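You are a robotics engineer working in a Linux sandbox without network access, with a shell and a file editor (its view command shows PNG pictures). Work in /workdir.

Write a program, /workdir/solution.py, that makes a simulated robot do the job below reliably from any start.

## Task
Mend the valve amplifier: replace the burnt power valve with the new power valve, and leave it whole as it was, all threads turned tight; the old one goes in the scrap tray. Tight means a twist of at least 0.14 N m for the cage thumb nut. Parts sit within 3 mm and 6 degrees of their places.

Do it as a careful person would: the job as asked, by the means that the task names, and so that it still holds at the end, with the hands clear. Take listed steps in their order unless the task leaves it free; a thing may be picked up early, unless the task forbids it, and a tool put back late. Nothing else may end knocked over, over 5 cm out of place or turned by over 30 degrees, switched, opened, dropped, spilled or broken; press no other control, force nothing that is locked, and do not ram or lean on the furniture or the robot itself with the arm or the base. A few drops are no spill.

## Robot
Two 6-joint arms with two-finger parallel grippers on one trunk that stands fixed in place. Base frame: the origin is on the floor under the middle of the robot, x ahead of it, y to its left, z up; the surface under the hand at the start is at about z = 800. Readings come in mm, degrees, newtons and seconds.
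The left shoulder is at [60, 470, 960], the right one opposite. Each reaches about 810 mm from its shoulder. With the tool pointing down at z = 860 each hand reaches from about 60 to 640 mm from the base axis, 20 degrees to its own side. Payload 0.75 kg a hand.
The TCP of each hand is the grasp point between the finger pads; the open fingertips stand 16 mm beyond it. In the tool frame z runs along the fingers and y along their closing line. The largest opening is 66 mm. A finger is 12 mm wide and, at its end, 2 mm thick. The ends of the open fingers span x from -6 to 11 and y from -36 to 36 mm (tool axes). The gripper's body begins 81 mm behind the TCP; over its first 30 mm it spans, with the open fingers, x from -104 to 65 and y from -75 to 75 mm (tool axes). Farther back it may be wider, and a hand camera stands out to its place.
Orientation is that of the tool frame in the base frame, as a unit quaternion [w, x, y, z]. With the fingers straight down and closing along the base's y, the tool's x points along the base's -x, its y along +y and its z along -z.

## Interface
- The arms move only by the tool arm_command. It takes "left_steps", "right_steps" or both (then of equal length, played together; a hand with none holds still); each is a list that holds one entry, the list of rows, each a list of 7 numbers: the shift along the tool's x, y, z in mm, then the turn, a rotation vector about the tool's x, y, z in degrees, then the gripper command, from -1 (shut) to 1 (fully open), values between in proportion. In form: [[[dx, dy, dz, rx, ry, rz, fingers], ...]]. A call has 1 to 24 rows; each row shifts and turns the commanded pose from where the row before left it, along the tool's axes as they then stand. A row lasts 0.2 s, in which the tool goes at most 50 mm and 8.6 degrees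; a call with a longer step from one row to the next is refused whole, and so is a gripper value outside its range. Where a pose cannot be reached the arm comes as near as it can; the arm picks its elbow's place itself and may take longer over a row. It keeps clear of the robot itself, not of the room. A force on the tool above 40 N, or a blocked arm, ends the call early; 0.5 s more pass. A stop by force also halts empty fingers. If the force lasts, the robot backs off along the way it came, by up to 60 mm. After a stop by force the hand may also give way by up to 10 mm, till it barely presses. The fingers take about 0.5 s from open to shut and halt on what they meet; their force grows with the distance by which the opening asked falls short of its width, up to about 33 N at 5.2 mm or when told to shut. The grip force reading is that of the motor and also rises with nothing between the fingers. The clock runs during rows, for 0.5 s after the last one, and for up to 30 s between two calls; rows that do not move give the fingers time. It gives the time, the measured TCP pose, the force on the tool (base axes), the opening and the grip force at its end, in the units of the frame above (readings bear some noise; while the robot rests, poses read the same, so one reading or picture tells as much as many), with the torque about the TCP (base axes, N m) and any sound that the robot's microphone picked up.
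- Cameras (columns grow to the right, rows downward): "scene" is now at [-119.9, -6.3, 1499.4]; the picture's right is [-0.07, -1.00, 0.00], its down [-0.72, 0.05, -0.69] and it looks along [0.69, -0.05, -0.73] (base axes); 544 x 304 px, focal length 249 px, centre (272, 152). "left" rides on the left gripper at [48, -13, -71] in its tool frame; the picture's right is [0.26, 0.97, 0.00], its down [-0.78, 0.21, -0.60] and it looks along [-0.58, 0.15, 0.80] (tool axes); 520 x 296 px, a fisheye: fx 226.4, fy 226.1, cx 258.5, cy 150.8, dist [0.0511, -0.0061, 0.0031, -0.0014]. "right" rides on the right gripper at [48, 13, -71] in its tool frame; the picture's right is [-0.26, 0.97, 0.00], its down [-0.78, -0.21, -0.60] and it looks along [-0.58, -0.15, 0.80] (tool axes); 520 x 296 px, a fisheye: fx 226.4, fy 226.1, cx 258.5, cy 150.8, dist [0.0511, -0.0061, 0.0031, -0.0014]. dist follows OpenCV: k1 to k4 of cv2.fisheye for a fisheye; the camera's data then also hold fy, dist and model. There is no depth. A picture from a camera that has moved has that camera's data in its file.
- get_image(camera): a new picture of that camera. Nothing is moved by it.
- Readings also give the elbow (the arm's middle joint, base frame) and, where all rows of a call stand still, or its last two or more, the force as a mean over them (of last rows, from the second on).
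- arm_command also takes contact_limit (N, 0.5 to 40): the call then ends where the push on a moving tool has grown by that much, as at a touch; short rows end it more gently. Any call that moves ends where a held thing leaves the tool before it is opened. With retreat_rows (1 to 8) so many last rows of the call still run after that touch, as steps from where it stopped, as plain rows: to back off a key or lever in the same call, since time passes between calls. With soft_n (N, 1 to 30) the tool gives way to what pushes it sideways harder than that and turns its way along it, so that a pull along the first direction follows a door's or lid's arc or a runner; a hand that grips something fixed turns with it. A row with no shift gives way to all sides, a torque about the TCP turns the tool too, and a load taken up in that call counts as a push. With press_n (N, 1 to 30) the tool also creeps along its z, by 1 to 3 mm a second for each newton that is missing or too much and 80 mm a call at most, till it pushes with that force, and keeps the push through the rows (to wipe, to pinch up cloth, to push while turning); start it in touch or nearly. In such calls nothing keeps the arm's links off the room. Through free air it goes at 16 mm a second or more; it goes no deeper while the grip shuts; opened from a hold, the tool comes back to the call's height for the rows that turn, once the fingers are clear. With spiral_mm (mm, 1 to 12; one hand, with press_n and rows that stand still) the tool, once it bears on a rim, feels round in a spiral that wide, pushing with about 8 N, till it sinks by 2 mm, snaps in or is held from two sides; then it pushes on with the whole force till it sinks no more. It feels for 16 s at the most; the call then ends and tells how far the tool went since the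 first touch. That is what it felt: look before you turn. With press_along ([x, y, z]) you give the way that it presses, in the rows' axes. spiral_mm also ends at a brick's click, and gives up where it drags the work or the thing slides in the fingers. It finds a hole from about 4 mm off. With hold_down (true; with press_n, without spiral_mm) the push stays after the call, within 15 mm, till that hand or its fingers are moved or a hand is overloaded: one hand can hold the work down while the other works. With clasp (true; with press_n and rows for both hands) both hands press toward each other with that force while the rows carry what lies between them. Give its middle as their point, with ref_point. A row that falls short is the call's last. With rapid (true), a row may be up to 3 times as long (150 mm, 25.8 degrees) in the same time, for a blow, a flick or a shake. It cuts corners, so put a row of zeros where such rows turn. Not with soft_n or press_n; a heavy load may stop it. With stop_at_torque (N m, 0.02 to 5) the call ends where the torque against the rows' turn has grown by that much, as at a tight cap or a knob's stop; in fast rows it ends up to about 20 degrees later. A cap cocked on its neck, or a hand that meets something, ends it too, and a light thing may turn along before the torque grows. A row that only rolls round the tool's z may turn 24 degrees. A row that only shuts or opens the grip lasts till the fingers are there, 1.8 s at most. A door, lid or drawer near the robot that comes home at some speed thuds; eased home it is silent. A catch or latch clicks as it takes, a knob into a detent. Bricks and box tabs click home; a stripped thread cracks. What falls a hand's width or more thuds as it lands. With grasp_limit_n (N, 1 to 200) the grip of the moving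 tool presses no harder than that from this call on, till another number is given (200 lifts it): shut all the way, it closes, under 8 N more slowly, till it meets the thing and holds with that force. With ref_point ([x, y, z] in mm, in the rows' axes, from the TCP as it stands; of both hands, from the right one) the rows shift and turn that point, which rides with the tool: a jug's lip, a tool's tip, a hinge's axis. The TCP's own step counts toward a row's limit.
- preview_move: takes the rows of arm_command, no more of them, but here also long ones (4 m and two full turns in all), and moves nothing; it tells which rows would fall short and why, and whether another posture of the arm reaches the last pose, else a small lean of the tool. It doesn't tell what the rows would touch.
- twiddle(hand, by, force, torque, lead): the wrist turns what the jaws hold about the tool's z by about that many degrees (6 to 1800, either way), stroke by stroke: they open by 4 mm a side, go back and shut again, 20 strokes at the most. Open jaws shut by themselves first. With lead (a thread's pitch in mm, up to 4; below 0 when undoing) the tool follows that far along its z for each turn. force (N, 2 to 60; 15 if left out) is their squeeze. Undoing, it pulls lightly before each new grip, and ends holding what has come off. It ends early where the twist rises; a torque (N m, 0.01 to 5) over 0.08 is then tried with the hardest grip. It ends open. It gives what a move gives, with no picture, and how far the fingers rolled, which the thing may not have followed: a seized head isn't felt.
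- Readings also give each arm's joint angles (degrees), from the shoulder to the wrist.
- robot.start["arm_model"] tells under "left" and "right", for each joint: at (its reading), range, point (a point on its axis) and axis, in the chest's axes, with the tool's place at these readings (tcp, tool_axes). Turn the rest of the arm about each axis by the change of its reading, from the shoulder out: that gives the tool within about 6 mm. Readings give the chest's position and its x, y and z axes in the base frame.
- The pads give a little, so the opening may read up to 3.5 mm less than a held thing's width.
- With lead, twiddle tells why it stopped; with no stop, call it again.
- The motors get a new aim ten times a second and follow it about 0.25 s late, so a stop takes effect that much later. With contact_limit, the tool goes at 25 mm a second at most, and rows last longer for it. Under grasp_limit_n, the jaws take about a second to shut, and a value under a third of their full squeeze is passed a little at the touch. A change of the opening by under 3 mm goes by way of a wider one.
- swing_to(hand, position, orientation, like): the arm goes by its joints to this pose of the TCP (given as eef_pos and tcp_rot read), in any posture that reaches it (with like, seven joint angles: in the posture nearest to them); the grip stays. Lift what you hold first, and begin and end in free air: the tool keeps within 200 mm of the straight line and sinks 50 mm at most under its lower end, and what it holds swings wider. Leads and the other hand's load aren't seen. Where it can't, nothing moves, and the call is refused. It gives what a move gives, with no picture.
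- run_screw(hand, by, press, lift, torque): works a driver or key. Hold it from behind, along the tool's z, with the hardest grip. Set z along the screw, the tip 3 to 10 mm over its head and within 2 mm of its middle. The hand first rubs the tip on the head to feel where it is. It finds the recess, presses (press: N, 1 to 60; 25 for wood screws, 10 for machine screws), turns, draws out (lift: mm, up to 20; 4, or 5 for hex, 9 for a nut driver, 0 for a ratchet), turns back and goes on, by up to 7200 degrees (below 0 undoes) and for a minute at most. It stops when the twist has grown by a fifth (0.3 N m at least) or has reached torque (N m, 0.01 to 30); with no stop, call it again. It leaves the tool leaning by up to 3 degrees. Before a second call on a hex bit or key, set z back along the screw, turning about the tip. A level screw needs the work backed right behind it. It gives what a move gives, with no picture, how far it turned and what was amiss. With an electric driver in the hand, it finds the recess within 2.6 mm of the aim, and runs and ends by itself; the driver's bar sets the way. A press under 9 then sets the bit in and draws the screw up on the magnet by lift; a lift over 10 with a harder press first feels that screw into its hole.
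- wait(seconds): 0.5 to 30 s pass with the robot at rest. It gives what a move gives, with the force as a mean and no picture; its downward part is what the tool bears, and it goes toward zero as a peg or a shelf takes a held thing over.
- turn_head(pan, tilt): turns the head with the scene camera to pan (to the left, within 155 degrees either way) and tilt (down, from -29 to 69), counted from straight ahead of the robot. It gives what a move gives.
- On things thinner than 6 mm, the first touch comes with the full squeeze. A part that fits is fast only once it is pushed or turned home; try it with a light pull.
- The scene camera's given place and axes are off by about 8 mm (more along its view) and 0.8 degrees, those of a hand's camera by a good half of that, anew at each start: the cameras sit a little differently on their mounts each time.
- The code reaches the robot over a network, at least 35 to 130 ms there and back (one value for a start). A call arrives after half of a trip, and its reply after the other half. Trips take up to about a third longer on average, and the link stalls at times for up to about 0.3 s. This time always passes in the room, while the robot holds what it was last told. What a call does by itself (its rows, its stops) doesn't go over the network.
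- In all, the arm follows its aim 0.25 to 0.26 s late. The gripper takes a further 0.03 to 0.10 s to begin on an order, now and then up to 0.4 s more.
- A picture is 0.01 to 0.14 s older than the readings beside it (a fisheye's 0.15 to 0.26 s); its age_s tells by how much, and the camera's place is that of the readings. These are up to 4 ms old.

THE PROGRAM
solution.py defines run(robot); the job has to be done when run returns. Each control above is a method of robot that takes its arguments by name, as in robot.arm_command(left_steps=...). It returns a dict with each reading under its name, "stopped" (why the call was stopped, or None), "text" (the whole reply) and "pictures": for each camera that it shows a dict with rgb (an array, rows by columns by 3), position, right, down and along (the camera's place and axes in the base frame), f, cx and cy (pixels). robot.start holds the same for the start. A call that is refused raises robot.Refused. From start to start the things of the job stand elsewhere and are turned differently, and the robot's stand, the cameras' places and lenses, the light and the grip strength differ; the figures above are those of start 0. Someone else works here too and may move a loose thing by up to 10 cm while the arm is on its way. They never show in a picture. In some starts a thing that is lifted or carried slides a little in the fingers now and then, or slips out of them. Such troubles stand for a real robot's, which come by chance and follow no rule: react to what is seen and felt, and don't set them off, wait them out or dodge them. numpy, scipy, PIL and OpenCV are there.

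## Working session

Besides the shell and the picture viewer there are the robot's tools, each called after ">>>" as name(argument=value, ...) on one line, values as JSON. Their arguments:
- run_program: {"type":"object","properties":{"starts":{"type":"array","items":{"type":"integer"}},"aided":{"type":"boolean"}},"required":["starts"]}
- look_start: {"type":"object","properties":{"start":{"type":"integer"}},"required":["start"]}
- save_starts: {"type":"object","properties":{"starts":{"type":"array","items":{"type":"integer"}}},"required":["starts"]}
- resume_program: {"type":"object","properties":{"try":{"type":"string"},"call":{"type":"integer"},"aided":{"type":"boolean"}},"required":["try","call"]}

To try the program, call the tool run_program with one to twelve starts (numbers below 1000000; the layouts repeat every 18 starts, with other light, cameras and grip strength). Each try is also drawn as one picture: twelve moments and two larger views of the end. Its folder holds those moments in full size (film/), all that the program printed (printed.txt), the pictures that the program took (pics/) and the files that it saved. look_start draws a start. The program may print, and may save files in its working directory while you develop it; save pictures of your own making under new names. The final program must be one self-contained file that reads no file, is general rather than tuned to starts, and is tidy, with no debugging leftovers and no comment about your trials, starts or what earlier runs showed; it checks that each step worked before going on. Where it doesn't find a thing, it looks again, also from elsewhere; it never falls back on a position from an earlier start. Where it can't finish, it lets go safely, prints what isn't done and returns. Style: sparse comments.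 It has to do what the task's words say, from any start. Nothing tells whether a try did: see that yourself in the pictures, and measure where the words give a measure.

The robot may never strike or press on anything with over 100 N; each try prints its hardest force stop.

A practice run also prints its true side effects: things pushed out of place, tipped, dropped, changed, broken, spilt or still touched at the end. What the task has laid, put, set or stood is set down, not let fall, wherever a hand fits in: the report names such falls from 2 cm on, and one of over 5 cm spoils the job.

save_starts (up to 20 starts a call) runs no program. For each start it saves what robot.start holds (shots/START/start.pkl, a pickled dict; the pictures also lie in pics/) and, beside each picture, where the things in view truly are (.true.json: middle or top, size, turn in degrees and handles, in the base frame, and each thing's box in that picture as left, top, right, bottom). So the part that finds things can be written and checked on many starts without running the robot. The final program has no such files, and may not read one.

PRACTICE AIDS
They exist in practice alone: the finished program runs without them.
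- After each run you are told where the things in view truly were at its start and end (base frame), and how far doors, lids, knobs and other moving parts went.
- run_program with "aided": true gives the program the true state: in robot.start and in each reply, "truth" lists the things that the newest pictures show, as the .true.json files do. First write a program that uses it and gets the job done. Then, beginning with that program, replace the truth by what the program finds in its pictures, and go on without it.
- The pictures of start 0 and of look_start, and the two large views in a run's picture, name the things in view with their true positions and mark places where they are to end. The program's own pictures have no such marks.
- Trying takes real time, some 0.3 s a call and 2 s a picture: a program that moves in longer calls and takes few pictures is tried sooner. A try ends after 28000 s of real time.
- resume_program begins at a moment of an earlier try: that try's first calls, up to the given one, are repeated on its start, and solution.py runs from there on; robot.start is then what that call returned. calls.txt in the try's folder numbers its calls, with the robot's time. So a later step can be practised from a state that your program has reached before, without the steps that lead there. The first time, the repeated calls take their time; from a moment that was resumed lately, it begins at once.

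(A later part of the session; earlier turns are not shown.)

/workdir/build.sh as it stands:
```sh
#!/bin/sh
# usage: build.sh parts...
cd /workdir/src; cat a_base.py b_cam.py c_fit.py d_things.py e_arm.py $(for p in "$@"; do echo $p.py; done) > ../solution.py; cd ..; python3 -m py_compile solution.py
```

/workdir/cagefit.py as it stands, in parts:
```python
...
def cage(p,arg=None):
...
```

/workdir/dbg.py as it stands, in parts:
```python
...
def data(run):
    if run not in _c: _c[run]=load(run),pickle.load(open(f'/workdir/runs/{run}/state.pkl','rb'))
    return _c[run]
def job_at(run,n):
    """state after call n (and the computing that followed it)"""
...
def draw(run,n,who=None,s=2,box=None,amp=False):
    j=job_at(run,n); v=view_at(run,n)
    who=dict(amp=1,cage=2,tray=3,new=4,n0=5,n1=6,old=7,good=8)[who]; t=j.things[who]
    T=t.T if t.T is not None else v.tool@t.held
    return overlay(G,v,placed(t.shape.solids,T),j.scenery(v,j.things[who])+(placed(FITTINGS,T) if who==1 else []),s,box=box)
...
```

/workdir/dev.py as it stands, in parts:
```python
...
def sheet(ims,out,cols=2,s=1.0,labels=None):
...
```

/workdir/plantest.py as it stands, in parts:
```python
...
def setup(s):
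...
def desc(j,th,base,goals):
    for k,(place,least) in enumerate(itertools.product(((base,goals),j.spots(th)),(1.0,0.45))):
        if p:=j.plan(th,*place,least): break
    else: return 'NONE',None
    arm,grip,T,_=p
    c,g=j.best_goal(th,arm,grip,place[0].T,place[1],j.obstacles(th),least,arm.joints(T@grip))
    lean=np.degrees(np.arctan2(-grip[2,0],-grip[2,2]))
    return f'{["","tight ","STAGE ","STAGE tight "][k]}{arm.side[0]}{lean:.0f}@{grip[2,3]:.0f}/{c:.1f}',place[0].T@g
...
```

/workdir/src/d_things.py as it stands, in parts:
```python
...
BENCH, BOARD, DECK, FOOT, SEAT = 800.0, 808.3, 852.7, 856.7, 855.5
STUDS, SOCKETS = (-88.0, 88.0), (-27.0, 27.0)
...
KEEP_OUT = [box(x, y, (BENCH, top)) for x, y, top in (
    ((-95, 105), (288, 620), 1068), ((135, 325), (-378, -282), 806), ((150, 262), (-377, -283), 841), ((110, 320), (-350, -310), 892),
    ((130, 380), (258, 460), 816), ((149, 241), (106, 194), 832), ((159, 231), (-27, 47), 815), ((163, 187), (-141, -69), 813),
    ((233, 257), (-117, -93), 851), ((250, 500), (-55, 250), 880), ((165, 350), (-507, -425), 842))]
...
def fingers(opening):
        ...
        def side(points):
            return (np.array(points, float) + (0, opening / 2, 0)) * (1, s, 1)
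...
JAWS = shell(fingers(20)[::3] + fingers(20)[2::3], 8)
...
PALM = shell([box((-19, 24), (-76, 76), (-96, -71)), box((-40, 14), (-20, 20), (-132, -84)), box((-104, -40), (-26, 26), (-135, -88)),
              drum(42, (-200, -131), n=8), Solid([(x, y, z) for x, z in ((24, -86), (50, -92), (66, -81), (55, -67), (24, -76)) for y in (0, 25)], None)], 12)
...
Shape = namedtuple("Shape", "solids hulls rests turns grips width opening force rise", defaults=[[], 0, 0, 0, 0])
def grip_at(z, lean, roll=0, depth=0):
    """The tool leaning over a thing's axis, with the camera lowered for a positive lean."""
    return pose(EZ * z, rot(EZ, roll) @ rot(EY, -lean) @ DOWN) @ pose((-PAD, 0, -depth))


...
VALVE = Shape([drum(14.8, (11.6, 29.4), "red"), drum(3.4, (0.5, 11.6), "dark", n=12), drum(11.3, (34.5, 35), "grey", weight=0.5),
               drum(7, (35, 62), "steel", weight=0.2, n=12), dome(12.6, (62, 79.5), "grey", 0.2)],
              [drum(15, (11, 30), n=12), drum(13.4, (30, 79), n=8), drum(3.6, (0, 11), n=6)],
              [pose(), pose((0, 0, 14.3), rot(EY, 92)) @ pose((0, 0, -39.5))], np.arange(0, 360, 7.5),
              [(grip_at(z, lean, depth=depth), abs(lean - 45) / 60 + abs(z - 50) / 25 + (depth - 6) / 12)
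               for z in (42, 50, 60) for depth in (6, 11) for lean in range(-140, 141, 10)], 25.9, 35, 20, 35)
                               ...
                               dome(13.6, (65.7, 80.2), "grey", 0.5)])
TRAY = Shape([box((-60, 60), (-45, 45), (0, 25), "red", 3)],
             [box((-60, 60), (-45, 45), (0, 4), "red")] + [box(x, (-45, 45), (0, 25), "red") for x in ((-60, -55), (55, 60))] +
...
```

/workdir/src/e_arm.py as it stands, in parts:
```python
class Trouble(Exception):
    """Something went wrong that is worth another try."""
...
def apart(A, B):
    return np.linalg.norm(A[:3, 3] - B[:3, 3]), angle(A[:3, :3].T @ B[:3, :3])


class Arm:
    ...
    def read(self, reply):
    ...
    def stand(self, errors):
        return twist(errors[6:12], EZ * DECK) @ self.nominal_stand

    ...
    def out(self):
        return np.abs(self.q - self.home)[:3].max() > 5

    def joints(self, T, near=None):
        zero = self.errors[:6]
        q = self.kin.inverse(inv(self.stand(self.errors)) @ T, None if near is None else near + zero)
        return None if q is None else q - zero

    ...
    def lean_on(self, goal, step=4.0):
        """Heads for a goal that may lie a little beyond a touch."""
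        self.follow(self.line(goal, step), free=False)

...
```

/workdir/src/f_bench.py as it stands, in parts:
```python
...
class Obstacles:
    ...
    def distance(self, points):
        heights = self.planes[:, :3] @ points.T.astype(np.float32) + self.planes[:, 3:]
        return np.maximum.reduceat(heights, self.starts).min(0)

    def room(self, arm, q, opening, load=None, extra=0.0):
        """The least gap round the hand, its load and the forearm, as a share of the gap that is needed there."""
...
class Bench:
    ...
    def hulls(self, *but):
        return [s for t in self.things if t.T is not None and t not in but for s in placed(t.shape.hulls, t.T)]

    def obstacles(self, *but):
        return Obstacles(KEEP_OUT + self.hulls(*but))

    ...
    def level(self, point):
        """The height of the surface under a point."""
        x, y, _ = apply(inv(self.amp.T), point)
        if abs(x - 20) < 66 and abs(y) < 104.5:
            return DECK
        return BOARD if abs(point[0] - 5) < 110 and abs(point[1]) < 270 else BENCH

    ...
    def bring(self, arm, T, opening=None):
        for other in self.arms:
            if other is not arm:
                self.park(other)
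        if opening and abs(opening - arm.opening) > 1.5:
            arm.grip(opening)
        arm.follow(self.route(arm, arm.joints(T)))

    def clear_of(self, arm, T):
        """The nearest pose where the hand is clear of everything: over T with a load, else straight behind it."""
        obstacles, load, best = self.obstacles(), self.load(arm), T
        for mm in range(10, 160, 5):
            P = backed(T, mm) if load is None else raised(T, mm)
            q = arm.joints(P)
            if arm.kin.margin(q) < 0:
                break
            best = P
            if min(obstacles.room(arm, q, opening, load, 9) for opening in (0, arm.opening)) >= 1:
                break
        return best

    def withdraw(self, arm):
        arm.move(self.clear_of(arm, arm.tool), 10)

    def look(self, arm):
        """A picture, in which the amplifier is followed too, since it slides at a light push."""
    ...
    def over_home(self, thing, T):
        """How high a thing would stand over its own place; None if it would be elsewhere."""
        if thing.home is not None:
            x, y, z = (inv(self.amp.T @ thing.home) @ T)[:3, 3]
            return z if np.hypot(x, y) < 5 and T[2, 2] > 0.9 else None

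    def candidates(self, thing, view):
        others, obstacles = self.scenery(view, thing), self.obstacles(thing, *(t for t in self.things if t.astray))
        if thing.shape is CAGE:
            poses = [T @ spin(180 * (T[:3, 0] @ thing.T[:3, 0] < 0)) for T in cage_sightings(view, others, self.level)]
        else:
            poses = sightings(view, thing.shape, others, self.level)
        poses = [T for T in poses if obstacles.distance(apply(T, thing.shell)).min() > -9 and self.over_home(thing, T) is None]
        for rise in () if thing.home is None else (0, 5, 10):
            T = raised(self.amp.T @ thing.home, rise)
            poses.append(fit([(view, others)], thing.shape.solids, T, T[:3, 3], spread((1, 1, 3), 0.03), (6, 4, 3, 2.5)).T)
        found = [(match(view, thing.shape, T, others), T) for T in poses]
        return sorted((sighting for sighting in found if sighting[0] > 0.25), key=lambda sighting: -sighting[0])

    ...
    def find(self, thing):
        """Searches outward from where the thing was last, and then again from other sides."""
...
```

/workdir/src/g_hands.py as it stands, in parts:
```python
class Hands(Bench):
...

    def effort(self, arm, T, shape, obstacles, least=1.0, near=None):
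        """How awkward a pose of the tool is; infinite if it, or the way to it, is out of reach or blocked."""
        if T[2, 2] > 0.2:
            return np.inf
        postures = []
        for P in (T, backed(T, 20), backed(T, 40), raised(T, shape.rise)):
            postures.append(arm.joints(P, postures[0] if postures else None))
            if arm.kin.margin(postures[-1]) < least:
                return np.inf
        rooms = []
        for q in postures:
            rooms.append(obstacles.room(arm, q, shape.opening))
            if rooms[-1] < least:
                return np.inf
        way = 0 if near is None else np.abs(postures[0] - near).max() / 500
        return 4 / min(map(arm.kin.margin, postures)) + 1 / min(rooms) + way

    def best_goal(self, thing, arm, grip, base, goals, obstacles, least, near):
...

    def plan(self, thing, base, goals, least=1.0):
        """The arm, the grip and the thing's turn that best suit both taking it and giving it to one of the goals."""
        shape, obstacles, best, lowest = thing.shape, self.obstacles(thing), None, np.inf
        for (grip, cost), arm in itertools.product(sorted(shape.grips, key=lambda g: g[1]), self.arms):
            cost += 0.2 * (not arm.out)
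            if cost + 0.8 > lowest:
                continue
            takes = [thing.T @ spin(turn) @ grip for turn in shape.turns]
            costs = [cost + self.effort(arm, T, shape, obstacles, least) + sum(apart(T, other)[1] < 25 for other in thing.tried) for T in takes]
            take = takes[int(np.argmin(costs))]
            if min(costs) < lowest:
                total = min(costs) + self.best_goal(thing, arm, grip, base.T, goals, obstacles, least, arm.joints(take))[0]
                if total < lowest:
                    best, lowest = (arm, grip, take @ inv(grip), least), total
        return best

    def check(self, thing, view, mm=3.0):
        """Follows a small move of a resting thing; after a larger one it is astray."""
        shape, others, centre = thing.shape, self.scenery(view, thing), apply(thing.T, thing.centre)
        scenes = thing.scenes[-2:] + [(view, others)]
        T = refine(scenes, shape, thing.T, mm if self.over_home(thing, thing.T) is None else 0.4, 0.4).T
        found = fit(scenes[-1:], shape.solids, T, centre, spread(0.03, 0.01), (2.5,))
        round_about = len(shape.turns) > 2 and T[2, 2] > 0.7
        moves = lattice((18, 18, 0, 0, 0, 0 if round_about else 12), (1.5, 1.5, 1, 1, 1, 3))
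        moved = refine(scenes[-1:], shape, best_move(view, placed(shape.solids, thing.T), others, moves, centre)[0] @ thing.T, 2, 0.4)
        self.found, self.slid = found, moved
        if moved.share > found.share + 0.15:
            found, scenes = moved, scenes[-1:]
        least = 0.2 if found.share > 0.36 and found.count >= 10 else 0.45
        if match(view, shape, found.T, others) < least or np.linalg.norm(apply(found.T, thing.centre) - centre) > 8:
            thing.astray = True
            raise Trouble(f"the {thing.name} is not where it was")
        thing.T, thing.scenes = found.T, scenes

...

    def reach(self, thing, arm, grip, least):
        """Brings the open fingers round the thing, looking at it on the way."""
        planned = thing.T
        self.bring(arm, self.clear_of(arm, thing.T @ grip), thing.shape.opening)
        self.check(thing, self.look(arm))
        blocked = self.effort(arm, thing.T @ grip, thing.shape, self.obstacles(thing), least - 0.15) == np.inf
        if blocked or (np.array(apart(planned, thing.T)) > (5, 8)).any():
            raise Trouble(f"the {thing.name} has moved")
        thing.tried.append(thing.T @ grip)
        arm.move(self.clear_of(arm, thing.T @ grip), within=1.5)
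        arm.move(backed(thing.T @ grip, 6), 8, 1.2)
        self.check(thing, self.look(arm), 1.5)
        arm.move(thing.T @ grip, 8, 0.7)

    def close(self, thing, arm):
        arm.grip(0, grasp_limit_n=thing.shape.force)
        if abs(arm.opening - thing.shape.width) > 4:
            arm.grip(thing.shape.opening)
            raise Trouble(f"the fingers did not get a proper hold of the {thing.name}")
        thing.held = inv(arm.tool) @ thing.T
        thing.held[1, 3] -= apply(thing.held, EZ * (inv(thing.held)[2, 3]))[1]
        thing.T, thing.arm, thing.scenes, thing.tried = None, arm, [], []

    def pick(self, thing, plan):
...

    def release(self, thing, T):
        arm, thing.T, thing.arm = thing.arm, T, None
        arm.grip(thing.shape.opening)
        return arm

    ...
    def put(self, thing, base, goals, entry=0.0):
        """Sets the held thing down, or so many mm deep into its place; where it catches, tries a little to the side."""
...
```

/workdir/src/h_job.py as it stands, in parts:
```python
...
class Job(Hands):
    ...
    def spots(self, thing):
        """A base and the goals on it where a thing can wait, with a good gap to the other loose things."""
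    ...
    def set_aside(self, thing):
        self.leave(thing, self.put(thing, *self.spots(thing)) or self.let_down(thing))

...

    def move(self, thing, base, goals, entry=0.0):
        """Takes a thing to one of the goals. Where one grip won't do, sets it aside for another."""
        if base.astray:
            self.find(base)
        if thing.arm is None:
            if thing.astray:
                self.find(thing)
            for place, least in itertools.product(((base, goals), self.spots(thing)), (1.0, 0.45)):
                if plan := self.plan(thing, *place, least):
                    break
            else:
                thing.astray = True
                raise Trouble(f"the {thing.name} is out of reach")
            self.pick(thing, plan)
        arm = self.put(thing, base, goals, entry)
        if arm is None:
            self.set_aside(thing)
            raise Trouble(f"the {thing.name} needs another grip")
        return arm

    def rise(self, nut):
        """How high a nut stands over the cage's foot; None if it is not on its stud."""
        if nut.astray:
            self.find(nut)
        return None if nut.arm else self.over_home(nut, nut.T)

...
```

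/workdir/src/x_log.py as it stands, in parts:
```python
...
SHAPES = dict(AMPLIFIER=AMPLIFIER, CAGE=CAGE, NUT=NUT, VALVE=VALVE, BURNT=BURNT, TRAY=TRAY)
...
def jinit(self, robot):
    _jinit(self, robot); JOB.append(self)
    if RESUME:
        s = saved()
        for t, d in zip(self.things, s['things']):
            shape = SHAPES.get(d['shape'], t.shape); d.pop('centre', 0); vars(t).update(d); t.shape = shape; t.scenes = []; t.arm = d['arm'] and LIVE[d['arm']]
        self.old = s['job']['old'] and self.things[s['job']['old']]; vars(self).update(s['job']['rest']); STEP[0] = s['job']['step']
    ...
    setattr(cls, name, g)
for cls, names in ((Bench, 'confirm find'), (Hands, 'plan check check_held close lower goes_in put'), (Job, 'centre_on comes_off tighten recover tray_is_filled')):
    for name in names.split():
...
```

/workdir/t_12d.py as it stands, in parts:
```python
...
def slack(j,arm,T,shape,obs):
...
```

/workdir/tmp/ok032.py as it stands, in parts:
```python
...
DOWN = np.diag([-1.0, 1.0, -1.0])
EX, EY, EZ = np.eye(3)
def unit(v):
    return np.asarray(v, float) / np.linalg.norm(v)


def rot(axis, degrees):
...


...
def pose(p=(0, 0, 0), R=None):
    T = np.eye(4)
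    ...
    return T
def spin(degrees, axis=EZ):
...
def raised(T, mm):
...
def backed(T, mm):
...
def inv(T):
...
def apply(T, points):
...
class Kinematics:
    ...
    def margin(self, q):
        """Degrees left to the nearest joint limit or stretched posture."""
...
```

```bash
cd /workdir && export OMP_NUM_THREADS=1 && cat > t_mc.py <<'E'
from plantest import *
def feasible(j,depths,least=0.45):
    obs=j.obstacles(j.new)
    for depth in depths:
     for z in (50,42,60):
      for lean in sorted(range(-140,141,10),key=lambda l:abs(abs(l)-90)):
        g=grip_at(z,lean,depth=depth)
        for turn in VALVE.turns:
            T=j.new.T@spin(turn)@g
            if T[2,2]>0: continue
            for arm in j.arms:
                if j.effort(arm,T,VALVE,obs,least)<np.inf: return depth
    return 0
def case(k):
    rng=np.random.default_rng(k); s=k%18
    j,c=setup(s); j.cage.T=pose((5,180,BOARD),rot(EZ,90)); j.valves[0].T=None
    for nut,y in zip(j.nuts,STUDS): nut.T=pose((36,y,DECK))
    obs=j.obstacles(j.new)
    while True:
        a=rng.uniform(0,2*np.pi); r=rng.uniform(45,190); p=np.array([60+r*np.cos(a),-160+r*np.sin(a),0]); yaw=rng.uniform(0,360)
        p[2]=j.level(p)
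        j.new.T=pose(p,rot(EZ,yaw))@VALVE.rests[1]
        if p[0]>20 and p[2]<DECK and obs.distance(apply(j.new.T,j.new.shell)).min()>-2: break
    return j,c,p,yaw,obs
def one(k):
    j,c,p,yaw,obs=case(k)
    f=feasible(j,(11,15)); out=''
    if not f:
        T0=j.new.T; side=unit(np.cross(T0[:3,2],EZ)); side*=-np.sign(side[0])
        for way in (1,-1):
            for d in range(15,106,15):
                j.new.T=pose(side*way*d)@T0
                if obs.distance(apply(j.new.T,j.new.shell)).min()<-2.5: out+=f' blocked{way*d}'; break
                if g:=feasible(j,(11,15)): out+=f' ok{way*d}({g})'; break
            if 'ok' in out: break
    return k,c[:2],p.round(),round(yaw),f,out
if __name__=='__main__':
    R=Pool(2).map(one,range(216),1)
    for r in R:
        if r[4]!=11: print(*r)
    print(sum(r[4]==11 for r in R),sum(r[4]==15 for r in R),len(R))
E
time python3 t_mc.py
```

```text
13 [355.  80.] [  26. -190.  808.] 328 15 
30 [455. 180.] [ 210. -218.  800.] 323 0  blocked45 blocked-105
66 [455. 180.] [ 189. -227.  800.] 26 15 
86 [355.  30.] [103.  -3. 808.] 276 0  blocked15 ok-15(11)
109 [405. 180.] [ 248. -161.  800.] 187 15 
120 [455. 180.] [111. -68. 808.] 78 0  blocked15 ok-45(15)
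127 [405. 180.] [ 218. -201.  800.] 96 15 
138 [455. 180.] [ 218. -224.  800.] 213 0  ok15(15)
145 [405. 180.] [  29. -219.  808.] 234 15 
156 [455. 180.] [ 134. -124.  800.] 272 0  blocked15 ok-15(15)
174 [455. 180.] [ 206. -239.  800.] 332 0  blocked30
182 [355.  30.] [227. -83. 800.] 237 15 
187 [355.  80.] [  33. -221.  808.] 178 15 
206 [355.  80.] [153. -91. 800.] 74 15 
202 8 216
real	1m11.357s
user	2m20.012s
sys	0m0.:00s
```

```bash
cd /workdir && export OMP_NUM_THREADS=1 && python3 - <<'E'
p='src/d_things.py'; s=open(p).read()
s=s.replace('''TRAY = Shape(''','''# Grips by the very fingertips, which will do to shift a valve but not to fit it.
NIPS = [(grip_at(z, lean, depth=15), 2) for z in (42, 50, 60) for lean in range(-140, 141, 5)]
TRAY = Shape(''')
open(p,'w').write(s)
p='src/g_hands.py'; s=open(p).read()
a=s.index('    def plan('); b=s.index('    def check(')
s=s[:a]+'''    def plan(self, thing, base, goals, grips):
        """The arm, the grip and the thing's turn that best suit both taking it and giving it to one of the goals."""
        shape, obstacles = thing.shape, self.obstacles(thing)
        for least in (1.0, 0.45):
            best, lowest = None, np.inf
            for (grip, cost), arm in itertools.product(sorted(grips, key=lambda g: g[1]), self.arms):
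                cost += 0.2 * (not arm.out)
                if cost + 0.8 > lowest:
                    continue
                takes = [thing.T @ spin(turn) @ grip for turn in shape.turns]
                costs = [cost + self.effort(arm, T, shape, obstacles, least) + sum(apart(T, other)[1] < 25 for other in thing.tried) for T in takes]
                take = takes[int(np.argmin(costs))]
                if min(costs) < lowest:
                    total = min(costs) + self.best_goal(thing, arm, grip, base.T, goals, obstacles, least, arm.joints(take))[0]
                    if total < lowest:
                        best, lowest = (arm, grip, take @ inv(grip), least), total
            if best:
                return best

'''+s[b:]
a=s.index('    def release(')
s=s[:a]+'''    def roll(self, valve, way):
        """Rolls a lying valve a little way under a fingertip, if there is room for that."""
        obstacles, options = self.obstacles(valve), []
        if obstacles.distance(apply(valve.T, valve.shell) + 12 * way).min() < -3:
            return False
        corners, top = np.vstack([s.points for s in fingers(VALVE.opening)]), apply(valve.T, EZ * 52) + EZ * VALVE.width / 2
        for arm, yaw, tilt, roll in itertools.product(self.arms, range(0, 360, 15), range(0, 61, 10), range(0, 360, 30)):
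            R = rot(EZ, yaw) @ rot(EY, tilt) @ rot(EZ, roll) @ DOWN
            T = pose(top - min(corners @ R.T, key=lambda corner: corner[2]), R)
            cost = sum(self.effort(arm, pose(mm * way) @ T, VALVE, obstacles, 0.7) for mm in (-7, 20))
            options.append((cost, arm, pose(3 * EZ - 7 * way) @ T))
        cost, arm, T = min(options, key=lambda option: option[0])
        if cost == np.inf:
            return False
        self.reach(valve, arm, inv(valve.T) @ T, 0.7)
        start, valve.T, valve.astray = arm.tool, pose(13 * way) @ valve.T, True
        for mm, height in ((0, -6), (13, -5), (26, -5.5), (26, 12)):
            arm.lean_on(pose(mm * way + height * EZ) @ start, 2)
        self.withdraw(arm)
        self.find(valve)
        return True

'''+s[a:]
open(p,'w').write(s)
p='src/h_job.py'; s=open(p).read()
a=s.index('    def move(self'); b=s.index('    def rise(')
s=s[:a]+'''    def fetch(self, thing):
        """Sets aside a thing that lies awkwardly. A valve that no grip reaches is first rolled, best toward the robot."""
        grips, ways = thing.shape.grips, []
        if abs(thing.T[2, 2]) < 0.7:
            across = unit(np.cross(thing.T[:3, 2], EZ))
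            grips, ways = grips + NIPS, sorted([across, -across] * 6, key=lambda way: way[0])
        while not (plan := self.plan(thing, *self.spots(thing), grips)):
            while ways and not self.roll(thing, ways[0]):
                ways = [way for way in ways if way @ ways[0] < 0]
            if not ways:
                thing.astray = True
                raise Trouble(f"the {thing.name} is out of reach")
            ways.pop(0)
        self.pick(thing, plan)

    def move(self, thing, base, goals, entry=0.0):
        """Takes a thing to one of the goals. Where one grip won't do, sets it aside for another."""
        if base.astray:
            self.find(base)
        if thing.astray:
            self.find(thing)
        if thing.arm is None and (plan := self.plan(thing, base, goals, thing.shape.grips)):
            self.pick(thing, plan)
        if thing.arm is None:
            self.fetch(thing)
        elif arm := self.put(thing, base, goals, entry):
            return arm
        self.set_aside(thing)
        raise Trouble(f"the {thing.name} needs another grip")

'''+s[b:]
open(p,'w').write(s)
p='src/x_log.py'; s=open(p).read()
s=s.replace("'plan check check_held","'plan roll check check_held")
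s=s.replace("shape = SHAPES.get(d['shape'], t.shape); d.pop('centre', 0);","shape = SHAPES.get(d['shape'], t.shape); d.pop('centre', 0); d.pop('missed', 0);")
open(p,'w').write(s)
p='plantest.py'; s=open(p).read()
a=s.index('    for k,(place'); b=s.index('    c,g=j.best_goal')
s=s[:a]+'''    for k,(place,grips) in enumerate((((base,goals),th.shape.grips),(j.spots(th),th.shape.grips+(NIPS if abs(th.T[2,2])<.7 else [])))):
        if p:=j.plan(th,*place,grips): break
    else: return 'NONE',None
    arm,grip,T,least=p; k=2*k+(least<1)
'''+s[b:]
open(p,'w').write(s)
E
echo '["032_start390", 331, 9]' > resume.json && ./build.sh f_bench g_hands h_job x_log; python3 - <<'E'
from dbg import *
j=job_at('032_start390',331); print(j.old.T, j.old.astray, j.new.T, j.new.astray)
j=job_at('032_start390',330); print(pickle.loads(data('032_start390')[1][330])['job']['step'],pickle.loads(data('032_start390')[1][331])['job']['step'])
E
```

```text
[[  -0.01   -0.92    0.38  -41.  ]
 [  -0.03    0.38    0.92 -247.12]
 [  -1.     -0.     -0.03  827.99]
 [   0.      0.      0.      1.  ]] False [[   0.      0.98   -0.2   222.15]
 [   0.     -0.2    -0.98 -237.8 ]
 [  -1.      0.     -0.    814.2 ]
 [   0.      0.      0.      1.  ]] True
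7 8
```

>>> resume_program(try="032_start390", call=331)

```text
start 390: the program ran to its end; ended at 973 s after 80 calls; force stops 0; side effects: none; picture: runs/035_start390/film.png
truly, at the start (base frame, mm): valve cage middle [455.0, 180.0, 900.0], turned -90.0 degrees; power valve middle [455.0, 207.0, 895.0], turned -90.0 degrees; power valve middle [674.0, -59.0, 815.0], turned -9.0 degrees; cage thumb nut middle [455.0, 268.0, 864.0], turned -90.0 degrees; cage thumb nut middle [455.0, 92.0, 864.0], turned -90.0 degrees; burnt power valve middle [455.0, 153.0, 895.0], turned -90.0 degrees; scrap tray top [427.0, -31.0, 813.0], turned 47.0 degrees; scrap tray middle [427.0, -31.0, 821.0], turned 47.0 degrees; valve amplifier middle [475.0, 180.0, 854.0], turned -90.0 degrees; amplifier service board middle [460.0, 180.0, 812.0], turned -90.0 degrees; pick punch lever middle [653.0, -150.0, 880.0], turned to -0.0 degrees (shut 0.0, open 10.0); plastic card middle [640.0, -40.0, 801.0], turned -89.0 degrees; guitar bridge middle [630.0, 75.0, 806.0], turned -90.0 degrees
truly, at the end (base frame, mm): valve cage middle [460.0, 360.0, 856.0], turned 0.0 degrees; power valve middle [454.0, 152.0, 895.0], turned -97.0 degrees; power valve middle [674.0, -59.0, 815.0], turned -9.0 degrees; cage thumb nut middle [491.0, 269.0, 860.0], turned 21.0 degrees; cage thumb nut middle [489.0, 92.0, 860.0], turned -27.0 degrees; burnt power valve middle [425.0, -31.0, 828.0], turned -21.0 degrees; scrap tray top [427.0, -31.0, 813.0], turned 47.0 degrees; valve amplifier middle [474.0, 180.0, 854.0], turned -90.0 degrees
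truly, parts that move: pick punch lever turns from 0 (shut) to 10 (open) degrees: -0 at the start, -0 to -0 on the way, -0 at the end; cell tester test button slides from 0 (shut) to 3 (open) mm: -0 at the start, -0 to -0 on the way, -0 at the end
trouble: the new valve is out of reach
trouble: the new valve is out of reach
```

```bash
cd /workdir && grep -v ' look ' runs/035_start390/notes.txt | sed 's/  */ /g' | cut -c1-200
```

```text
== [331] t=0 step 8 fit the new valve
 [338] confirm(new valve) -> True T=T[ 214.36 -278.17 814.75]/[-60.8 77. 59. ]
 [338] find(new valve) -> None T=T[ 214.36 -278.17 814.75]/[-60.8 77. 59. ]
 [338] plan(new valve amplifier) -> None T=T[ 214.36 -278.17 814.75]/[-60.8 77. 59. ]
 [338] plan(new valve board) -> None T=T[ 214.36 -278.17 814.75]/[-60.8 77. 59. ]
 [338] roll(new valve) -> False T=T[ 214.36 -278.17 814.75]/[-60.8 77. 59. ]
 [338] roll(new valve) -> False T=T[ 214.36 -278.17 814.75]/[-60.8 77. 59. ]
 [340] recover() -> None
== [340] t=834 step 8 fit the new valve
 [346] confirm(new valve) -> True T=T[ 215.39 -278.16 815.42]/[-63.4 74.6 61.8]
 [346] find(new valve) -> None T=T[ 215.39 -278.16 815.42]/[-63.4 74.6 61.8]
 [346] plan(new valve amplifier) -> None T=T[ 215.39 -278.16 815.42]/[-63.4 74.6 61.8]
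 [346] plan(new valve board) -> None T=T[ 215.39 -278.16 815.42]/[-63.4 74.6 61.8]
 [346] roll(new valve) -> False T=T[ 215.39 -278.16 815.42]/[-63.4 74.6 61.8]
 [346] roll(new valve) -> False T=T[ 215.39 -278.16 815.42]/[-63.4 74.6 61.8]
 [348] recover() -> None
== [348] t=853 step 8 fit the new valve
 [354] confirm(new valve) -> False T=T[ 215.39 -278.16 815.42]/[-63.4 74.6 61.8]
 [368] confirm(new valve) -> True T=T[ -0.8 26.56 852.7 ]/[-0. 0. -0.]
 [368] find(new valve) -> None T=T[ -0.8 26.56 852.7 ]/[-0. 0. -0.]
 [368] plan(new valve amplifier) -> (left T[-2.48 0. 56.38]/[ 0. 130. 0.] T[ -0.8 26.56 852.7 ]/[-0. 0. 22.5] 1.00) T=T[ -0.8 26.56 852.7 ]/[-0. 0. -0.]
 [371] check(new valve ) -> None T=T[ -0.5 26.92 852.7 ]/[-0. 0. 22.5] fit 0 0.0 slid 0.0 [2.96 0. ]
 [374] check(new valve 1.50) -> None T=T[ -0.74 26.92 852.7 ]/[-0. 0. 22.5] fit 0 0.0 slid 0.0 [0. 0.]
 [378] close(new valve left) -> None held=T[-2.29 -0. 57.74]/[ -0.1 129.9 -0.2] F [ 1.8 -0.9 0.3] o 25.8
 [379] SOUND pop
 [381] check_held(new valve) -> held=T[-2.29 -0. 57.74]/[ -0.1 129.9 -0.2] F [-1.5 1.8 -1.1] o 25.8 fit 27 0.3 slid 0.29 [1.54 0.43]
 [383] check_held(new valve) -> held=T[-1.77 -0.02 54.19]/[ -0.1 130.1 -0.2] F [ 1. -1. -0.1] o 25.8 fit 24 0.24 slid 0.5 [3.57 0.28]
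 [386] check_held(new valve) -> held=T[-1.77 -0.02 54.18]/[ -0.1 130.1 -0.2] F [ 0.3 -1.2 -0.7] o 25.8 fit 44 0.52 slid 0.48 [0.51 1.79]
 [403] SOUND snap
 [405] lower(new valve 15) -> 0.92 held=T[-1.77 -0.02 54.18]/[ -0.1 130.1 -0.2] F [-4. -0.1 6.1] o 25.8
 [405] goes_in(new valve 11) -> True held=T[-1.77 -0.02 54.18]/[ -0.1 130.1 -0.2]
 [406] put(new valve amplifier 11) -> left T=T[ -1. -27.05 855.5 ]/[ 0. 0. 15.4]
 [408] check(new valve ) -> None T=T[ -0.92 -27. 855.51]/[-0. 0. 15.3] fit 33 0.57 slid 0.59 [0.09 0. ]
 [410] recover() -> None
calls 411 cpu 30.800650139 clock 973.1
```

```bash
cd /workdir && export OMP_NUM_THREADS=1 && python3 - <<'E'
p='src/f_bench.py'; s=open(p).read()
s=s.replace('''        poses = [T for T in poses if obstacles.distance(apply(T, thing.shell)).min() > -9 and self.over_home(thing, T) is None]
''','''        cores = [hull.points.mean(0) for hull in thing.shape.hulls[:2]]
        depth = lambda T, points: -obstacles.distance(apply(T, points)).min()
        poses = [T for T in poses if depth(T, thing.shell) < 9 and depth(T, cores) < 0 and self.over_home(thing, T) is None]
''')
open(p,'w').write(s)
E
cat > t_12e.py <<'E'
from t_12d import *
j=job_at('035_start390',338); valve=j.new; obs=j.obstacles(valve)
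way=unit(np.cross(valve.T[:3,2],EZ)); way*=-np.sign(way[0]); print(way, obs.distance(apply(valve.T, valve.shell) + 12 * way).min(), obs.distance(apply(valve.T, valve.shell)).min())
def one(a):
    op,z=a; out=[]; arm=j.arms[1]; sh=VALVE._replace(opening=op)
    corners, top = np.vstack([s.points for s in fingers(op)]), apply(valve.T, EZ * z) + EZ * VALVE.width / 2
    for yaw, tilt, roll in itertools.product(range(0, 360, 5), range(30, 66, 5), range(0, 360, 15)):
        R = rot(EZ, yaw) @ rot(EY, tilt) @ rot(EZ, roll) @ DOWN
        if R[0,2]<0.2: continue
        T = pose(top - min(corners @ R.T, key=lambda corner: corner[2]), R)
        out.append((round(min(slack(j,arm,pose(mm*way)@T,sh,obs) for mm in (-7,20)),2),yaw,tilt,roll))
    out.sort(reverse=True); return a,out[:3],sum(o[0]>0.7 for o in out)
for r in Pool(2).map(one,list(itertools.product((35,0),(45,52,60)))): print(r)
E
time python3 t_12e.py
```

```text
[-0.97  0.23 -0.  ] -1.7058716 -1.7058716
((35, 45), [(np.float64(0.04), 185, 60, 210), (np.float64(0.02), 190, 60, 120), (np.float64(-0.01), 190, 55, 210)], np.int64(0))
((35, 52), [(np.float64(0.33), 195, 55, 210), (np.float64(-0.02), 195, 60, 240), (np.float64(-0.05), 195, 65, 255)], np.int64(0))
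((35, 60), [(np.float64(0.07), 195, 60, 210), (np.float64(-0.01), 190, 65, 210), (np.float64(-0.02), 195, 65, 270)], np.int64(0))
((0, 45), [(np.float64(0.05), 195, 55, 210), (np.float64(-0.08), 190, 60, 225), (np.float64(-0.09), 200, 55, 225)], np.int64(0))
((0, 52), [(np.float64(-0.01), 205, 55, 210), (np.float64(-0.01), 200, 55, 210), (np.float64(-0.17), 195, 60, 210)], np.int64(0))
((0, 60), [(np.float64(0.07), 205, 55, 210), (np.float64(-0.21), 200, 60, 225), (np.float64(-0.22), 210, 55, 225)], np.int64(0))
real	0m14.333s
user	0m26.432s
sys	0m0.120s
```

```bash
cd /workdir && export OMP_NUM_THREADS=1 && cat > t_12e.py <<'E'
from t_12d import *
j=job_at('035_start390',338); valve=j.new; obs=j.obstacles(valve)
way=unit(np.cross(valve.T[:3,2],EZ)); way*=-np.sign(way[0]); print(valve.T)
arm=j.arms[1]; print(arm.errors, arm.stand(arm.errors)[:3,3])
def why(T,op):
    hand=np.vstack([PALM, JAWS + np.outer(np.sign(JAWS[:, 1]), EY) * (op / 2 - 10)]); P=apply(T,hand); o=''
    for k,s in enumerate(KEEP_OUT+j.hulls(valve)):
        d=Obstacles([s]).distance(P)
        if d.min()<8: o+=f' [{k} {d.min():.1f} {hand[d.argmin()].round()}]'
    return o
def one(a):
    op,z=a; out=[]; sh=VALVE._replace(opening=op)
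    corners, top = np.vstack([s.points for s in fingers(op)]), apply(valve.T, EZ * z) + EZ * VALVE.width / 2
    for yaw, tilt, roll in itertools.product(range(150, 240, 5), range(40, 76, 5), range(0, 360, 10)):
        R = rot(EZ, yaw) @ rot(EY, tilt) @ rot(EZ, roll) @ DOWN
        T = pose(top - min(corners @ R.T, key=lambda corner: corner[2]), R)
        q=arm.joints(T); m=arm.kin.margin(q)
        if m<0.7: continue
        out.append((round(float(obs.room(arm,q,op)),2),round(float(m),1),yaw,tilt,roll,T))
    out.sort(key=lambda o:-o[0]); return f'{a} {len(out)}\n'+'\n'.join(f'   {o[:5]} {arm.joints(o[5]).round()} {why(o[5],op)}' for o in out[:4])
for r in Pool(2).map(one,list(itertools.product((35,0),(42,52,62)))): print(r)
E
time python3 t_12e.py
```

```text
[[  -0.02   -0.97    0.23  214.36]
 [  -0.04    0.23    0.97 -278.17]
 [  -1.      0.01   -0.04  814.75]
 [   0.      0.      0.      1.  ]]
[ 0.73  0.16 -0.31 -1.86 -0.79  2.84 -4.37 11.31  0.35  0.    0.    0.01 -3.85 -5.74  1.68 -0.    0.    0.01] [-462.38 -177.98    1.77]
(35, 42) 1085
   (1.04, 2.9, 185, 60, 220) [ 40.  67.  36. -56.  38.  29.]  [2 6.4 [ 55.   0. -67.]] [3 6.8 [ 25. -45. -80.]]
   (1.04, 1.9, 185, 60, 230) [ 41.  68.  34. -55.  39.  17.] 
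   (0.98, 0.7, 185, 60, 240) [ 41.  69.  32. -54.  40.   6.]  [3 5.4 [ 66.   0. -81.]]
   (0.95, 0.7, 190, 55, 110) [ 39.  69.  29. -39.  39. 120.]  [3 5.6 [-47. -26. -88.]]
(35, 52) 797
   (1.21, 2.2, 195, 55, 220) [ 38.  68.  32. -35.  34.   3.]  [2 7.2 [ 55.  25. -67.]] [3 7.0 [ 66.   0. -81.]]
   (0.98, 1.8, 190, 60, 230) [ 40.  68.  34. -51.  34.  12.] 
   (0.96, 2.7, 190, 60, 220) [ 40.  67.  36. -53.  33.  23.]  [2 6.0 [ 55.   0. -67.]]
   (0.96, 5.2, 195, 60, 220) [ 38.  65.  41. -52.  27.  20.]  [2 6.0 [ 55.   0. -67.]] [3 6.4 [ 25. -45. -80.]]
(35, 62) 543
   (1.06, 1.5, 195, 65, 260) [ 40.  69.  37. -62.  27. -10.]  [2 6.9 [ 55.  25. -67.]] [11 7.4 [-19.  76. -71.]]
   (0.99, 2.4, 200, 60, 250) [ 38.  68.  35. -41.  25. -23.]  [2 7.3 [ 55.  25. -67.]] [3 5.8 [ 66.   0. -81.]]
   (0.99, 4.1, 200, 65, 260) [ 39.  66.  42. -64.  20. -10.]  [2 6.9 [ 55.  25. -67.]] [3 6.7 [ 66.   0. -81.]] [11 7.4 [-19.  76. -71.]]
   (0.98, 1.1, 195, 60, 230) [ 39.  69.  33. -46.  30.   4.] 
(0, 42) 1258
   (1.31, 1.3, 195, 50, 220) [ 38.  69.  29. -28.  39.  -3.] 
   (1.07, 1.9, 190, 55, 220) [ 40.  68.  33. -43.  37.  14.]  [2 7.7 [ 55.   0. -67.]]
   (1.06, 1.7, 190, 55, 230) [ 40.  68.  33. -43.  37.   4.] 
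   (1.04, 1.6, 190, 55, 240) [ 40.  68.  33. -43.  37.  -5.]  [3 6.0 [ 66.   0. -81.]]
(0, 52) 974
   (1.09, 0.7, 190, 60, 220) [ 41.  69.  34. -53.  34.  24.] 
   (1.05, 1.4, 195, 55, 230) [ 39.  69.  33. -38.  34.  -3.] 
   (1.05, 2.1, 205, 50, 210) [ 36.  68.  31. -15.  34. -11.]  [2 7.9 [ 55.   0. -67.]] [3 5.7 [ 24. -53. -77.]]
   (1.04, 1.4, 195, 55, 240) [ 39.  69.  33. -38.  34. -13.]  [2 6.6 [ 55.  25. -67.]]
(0, 62) 686
   (1.04, 2.7, 205, 55, 230) [ 37.  67.  35. -23.  26. -22.]  [2 5.8 [ 55.  25. -67.]]
   (0.98, 0.9, 200, 55, 270) [ 39.  69.  32. -32.  30. -51.]  [3 6.0 [ 66.  25. -81.]] [11 6.2 [-19.  76. -71.]]
   (0.8, 3.4, 200, 60, 220) [ 39.  67.  40. -47.  23.  14.]  [2 4.2 [ 54.   0. -73.]]
   (0.77, 2.7, 205, 55, 210) [ 37.  67.  35. -23.  26.  -3.]  [2 4.1 [ 54.   0. -73.]] [3 4.0 [ 24. -76. -71.]]
real	0m6.986s
user	0m11.909s
sys	0m0.124s
```

```bash
cd /workdir && export OMP_NUM_THREADS=1 && python3 - <<'E'
p='src/f_bench.py'; s=open(p).read()
s=s.replace('''    def clear_of(self, arm, T):
        """The nearest pose where the hand is clear of everything: over T with a load, else straight behind it."""''','''    def clear_of(self, arm, T, off=backed):
        """The nearest pose off T where the hand is clear of everything. A load always goes straight up."""''')
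s=s.replace("P = backed(T, mm) if load is None else raised(T, mm)","P = off(T, mm) if load is None else raised(T, mm)")
s=s.replace('''    def withdraw(self, arm):
        arm.move(self.clear_of(arm, arm.tool), 10)''','''    def withdraw(self, arm, off=backed):
        arm.move(self.clear_of(arm, arm.tool, off), 10)''')
open(p,'w').write(s)
p='src/g_hands.py'; s=open(p).read()
s=s.replace("least=1.0, near=None):","least, near=None, off=backed):")
s=s.replace("(T, backed(T, 20), backed(T, 40), raised(T, shape.rise))","(T, off(T, 20), off(T, 40), raised(T, shape.rise))")
a=s.index('    def reach('); b=s.index('    def close(')
s=s[:a]+'''    def reach(self, thing, arm, grip, least, off=backed):
        """Brings the open fingers to a grip on the thing, looking at it on the way."""
        planned = thing.T
        self.bring(arm, self.clear_of(arm, thing.T @ grip, off), thing.shape.opening)
        self.check(thing, self.look(arm))
        blocked = self.effort(arm, thing.T @ grip, thing.shape, self.obstacles(thing), least - 0.15, off=off) == np.inf
        if blocked or (np.array(apart(planned, thing.T)) > (5, 8)).any():
            raise Trouble(f"the {thing.name} has moved")
        thing.tried.append(thing.T @ grip)
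        arm.move(self.clear_of(arm, thing.T @ grip, off), within=1.5)
        arm.move(off(thing.T @ grip, 6), 8, 1.2)
        self.check(thing, self.look(arm), 1.5)
        arm.move(thing.T @ grip, 8, 0.7)

'''+s[b:]
s=s.replace("range(0, 360, 15), range(0, 61, 10), range(0, 360, 30)):","range(0, 360, 10), (0, 20, 35, 45, 55, 60), range(0, 360, 10)):")
s=s.replace("obstacles, 0.7) for mm in (-7, 20))","obstacles, 0.7, off=raised) for mm in (-7, 20))")
s=s.replace("inv(valve.T) @ T, 0.7)","inv(valve.T) @ T, 0.6, raised)")
s=s.replace("""        self.withdraw(arm)
        self.find(valve)""","""        self.withdraw(arm, raised)
        self.find(valve)""")
open(p,'w').write(s)
E
cat > t_12f.py <<'E'
from t_12d import *
j=job_at('035_start390',338); valve=j.new
way=unit(np.cross(valve.T[:3,2],EZ)); way*=-np.sign(way[0])
def reach(v,arm,grip,*a): T=v.T@grip; print(arm.side,T,arm.joints(T),j.obstacles(v).room(arm,arm.joints(T),35),j.clear_of(arm,T,raised)[:3,3]); sys.exit()
j.reach=reach; print(j.roll(valve,way))
E
time python3 t_12f.py
```

```text
right [[  -0.27   -0.45    0.85  229.69]
 [  -0.7     0.7     0.15 -239.21]
 [  -0.66   -0.56   -0.5   852.95]
 [   0.      0.      0.      1.  ]] [ 39.03  68.97  32.23 -49.53  34.14  19.14] 1.01337890625 [ 229.69 -239.21  912.95]
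real	0m4.982s
user	0m4.893s
sys	0m0.080s
```

```bash
cd /workdir && echo '["032_start390", 331, 9]' > resume.json && ./build.sh f_bench g_hands h_job x_log
```

```text
(no output)
```

>>> resume_program(try="032_start390", call=331)

```text
start 390: the program ran to its end; ended at 1144 s after 122 calls; force stops 0; side effects: none; picture: runs/036_start390/film.png
truly, at the start (base frame, mm): valve cage middle [455.0, 180.0, 900.0], turned -90.0 degrees; power valve middle [455.0, 207.0, 895.0], turned -90.0 degrees; power valve middle [674.0, -59.0, 815.0], turned -9.0 degrees; cage thumb nut middle [455.0, 268.0, 864.0], turned -90.0 degrees; cage thumb nut middle [455.0, 92.0, 864.0], turned -90.0 degrees; burnt power valve middle [455.0, 153.0, 895.0], turned -90.0 degrees; scrap tray top [427.0, -31.0, 813.0], turned 47.0 degrees; scrap tray middle [427.0, -31.0, 821.0], turned 47.0 degrees; valve amplifier middle [475.0, 180.0, 854.0], turned -90.0 degrees; amplifier service board middle [460.0, 180.0, 812.0], turned -90.0 degrees; pick punch lever middle [653.0, -150.0, 880.0], turned to -0.0 degrees (shut 0.0, open 10.0); plastic card middle [640.0, -40.0, 801.0], turned -89.0 degrees; guitar bridge middle [630.0, 75.0, 806.0], turned -90.0 degrees
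truly, at the end (base frame, mm): valve cage middle [460.0, 360.0, 856.0], turned 0.0 degrees; power valve middle [454.0, 206.0, 895.0], turned -90.0 degrees; power valve middle [674.0, -59.0, 815.0], turned -9.0 degrees; cage thumb nut middle [491.0, 269.0, 860.0], turned 21.0 degrees; cage thumb nut middle [489.0, 92.0, 860.0], turned -27.0 degrees; burnt power valve middle [432.0, -33.0, 828.0], turned -21.0 degrees; scrap tray top [427.0, -31.0, 813.0], turned 47.0 degrees; valve amplifier middle [474.0, 180.0, 854.0], turned -90.0 degrees
truly, parts that move: pick punch lever turns from 0 (shut) to 10 (open) degrees: -0 at the start, -0 to -0 on the way, -0 at the end; ultrasonic cleaner start button slides from 0 (shut) to 3 (open) mm: -0 at the start, -0 to -0 on the way, -0 at the end
trouble: the new valve is not where it was
trouble: the new valve is not where it was
trouble: the new valve is not where it was
trouble: the new valve is not where it was
trouble: the new valve is not where it was
trouble: the new valve is not where it was
trouble: the new valve is not where it was
trouble: the new valve is not where it was
trouble: the new valve is not where it was
trouble: the new valve is not where it was
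Giving up, as the new valve is not where it was. Not done: fit the new valve; draw the hands clear.
```

```bash
cd /workdir && grep -v ' look ' runs/036_start390/notes.txt | sed 's/  */ /g' | cut -c1-200
```

```text
== [331] t=0 step 8 fit the new valve
 [338] confirm(new valve) -> True T=T[ 215.75 -277.86 814.76]/[-63.1 74. 62.2]
 [338] find(new valve) -> None T=T[ 215.75 -277.86 814.76]/[-63.1 74. 62.2]
 [338] plan(new valve amplifier) -> None T=T[ 215.75 -277.86 814.76]/[-63.1 74. 62.2]
 [338] plan(new valve board) -> None T=T[ 215.75 -277.86 814.76]/[-63.1 74. 62.2]
 [341] check !! Trouble('the new valve is not where it was')
 [341] roll !! Trouble('the new valve is not where it was')
 [343] recover() -> None
== [343] t=844 step 8 fit the new valve
 [350] confirm(new valve) -> True T=T[ 215.4 -277.56 814.49]/[-63.9 72.8 63.3]
 [350] find(new valve) -> None T=T[ 215.4 -277.56 814.49]/[-63.9 72.8 63.3]
 [350] plan(new valve amplifier) -> None T=T[ 215.4 -277.56 814.49]/[-63.9 72.8 63.3]
 [350] plan(new valve board) -> None T=T[ 215.4 -277.56 814.49]/[-63.9 72.8 63.3]
 [353] check !! Trouble('the new valve is not where it was')
 [353] roll !! Trouble('the new valve is not where it was')
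 [355] recover() -> None
== [355] t=876 step 8 fit the new valve
 [362] confirm(new valve) -> True T=T[ 215.32 -277.14 814.45]/[-63. 74. 62.2]
 [362] find(new valve) -> None T=T[ 215.32 -277.14 814.45]/[-63. 74. 62.2]
 [362] plan(new valve amplifier) -> None T=T[ 215.32 -277.14 814.45]/[-63. 74. 62.2]
 [362] plan(new valve board) -> None T=T[ 215.32 -277.14 814.45]/[-63. 74. 62.2]
 [365] check !! Trouble('the new valve is not where it was')
 [365] roll !! Trouble('the new valve is not where it was')
 [367] recover() -> None
== [367] t=909 step 8 fit the new valve
 [374] confirm(new valve) -> True T=T[ 212.65 -278.06 814.47]/[-62.7 75.4 60.7]
 [374] find(new valve) -> None T=T[ 212.65 -278.06 814.47]/[-62.7 75.4 60.7]
 [374] plan(new valve amplifier) -> None T=T[ 212.65 -278.06 814.47]/[-62.7 75.4 60.7]
 [374] plan(new valve board) -> None T=T[ 212.65 -278.06 814.47]/[-62.7 75.4 60.7]
 [377] check !! Trouble('the new valve is not where it was')
 [377] roll !! Trouble('the new valve is not where it was')
 [379] recover() -> None
== [379] t=940 step 8 fit the new valve
 [386] confirm(new valve) -> True T=T[ 212.5 -277.85 815.52]/[-62.6 74.2 61.8]
 [386] find(new valve) -> None T=T[ 212.5 -277.85 815.52]/[-62.6 74.2 61.8]
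 [386] plan(new valve amplifier) -> None T=T[ 212.5 -277.85 815.52]/[-62.6 74.2 61.8]
 [386] plan(new valve board) -> None T=T[ 212.5 -277.85 815.52]/[-62.6 74.2 61.8]
 [389] check !! Trouble('the new valve is not where it was')
 [389] roll !! Trouble('the new valve is not where it was')
 [391] recover() -> None
== [391] t=972 step 8 fit the new valve
 [398] confirm(new valve) -> True T=T[ 215.54 -277.32 813.55]/[-62.7 73.9 62.1]
 [398] find(new valve) -> None T=T[ 215.54 -277.32 813.55]/[-62.7 73.9 62.1]
 [398] plan(new valve amplifier) -> None T=T[ 215.54 -277.32 813.55]/[-62.7 73.9 62.1]
 [398] plan(new valve board) -> None T=T[ 215.54 -277.32 813.55]/[-62.7 73.9 62.1]
 [401] check !! Trouble('the new valve is not where it was')
 [401] roll !! Trouble('the new valve is not where it was')
 [403] recover() -> None
== [403] t=1005 step 8 fit the new valve
 [410] confirm(new valve) -> True T=T[ 214.67 -277.71 814.82]/[-63.5 73.6 62.5]
 [410] find(new valve) -> None T=T[ 214.67 -277.71 814.82]/[-63.5 73.6 62.5]
 [410] plan(new valve amplifier) -> None T=T[ 214.67 -277.71 814.82]/[-63.5 73.6 62.5]
 [410] plan(new valve board) -> None T=T[ 214.67 -277.71 814.82]/[-63.5 73.6 62.5]
 [413] check !! Trouble('the new valve is not where it was')
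 [413] roll !! Trouble('the new valve is not where it was')
 [415] recover() -> None
== [415] t=1037 step 8 fit the new valve
 [422] confirm(new valve) -> True T=T[ 215.1 -277.07 814.76]/[-63.6 73.2 62.9]
 [422] find(new valve) -> None T=T[ 215.1 -277.07 814.76]/[-63.6 73.2 62.9]
 [422] plan(new valve amplifier) -> None T=T[ 215.1 -277.07 814.76]/[-63.6 73.2 62.9]
 [422] plan(new valve board) -> None T=T[ 215.1 -277.07 814.76]/[-63.6 73.2 62.9]
 [425] check !! Trouble('the new valve is not where it was')
 [425] roll !! Trouble('the new valve is not where it was')
 [427] recover() -> None
== [427] t=1069 step 8 fit the new valve
 [434] confirm(new valve) -> True T=T[ 215.01 -277.43 814.34]/[-63.2 74.7 61.6]
 [434] find(new valve) -> None T=T[ 215.01 -277.43 814.34]/[-63.2 74.7 61.6]
 [434] plan(new valve amplifier) -> None T=T[ 215.01 -277.43 814.34]/[-63.2 74.7 61.6]
 [434] plan(new valve board) -> None T=T[ 215.01 -277.43 814.34]/[-63.2 74.7 61.6]
 [437] check !! Trouble('the new valve is not where it was')
 [437] roll !! Trouble('the new valve is not where it was')
 [439] recover() -> None
== [439] t=1101 step 8 fit the new valve
 [446] confirm(new valve) -> True T=T[ 213.86 -277.81 814.88]/[-62.8 74. 62.1]
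 [446] find(new valve) -> None T=T[ 213.86 -277.81 814.88]/[-62.8 74. 62.1]
 [446] plan(new valve amplifier) -> None T=T[ 213.86 -277.81 814.88]/[-62.8 74. 62.1]
 [446] plan(new valve board) -> None T=T[ 213.86 -277.81 814.88]/[-62.8 74. 62.1]
 [449] check !! Trouble('the new valve is not where it was')
 [449] roll !! Trouble('the new valve is not where it was')
 [451] recover() -> None
calls 453 cpu 136.327212556 clock 1143.6
```

```bash
cd /workdir && export OMP_NUM_THREADS=1 && python3 - <<'E'
from dbg import *
sheet([draw('036_start390',n,'new',1.5) for n in (336,338,341,353)],'a.png',2)
E
```

```text
(no output)
```

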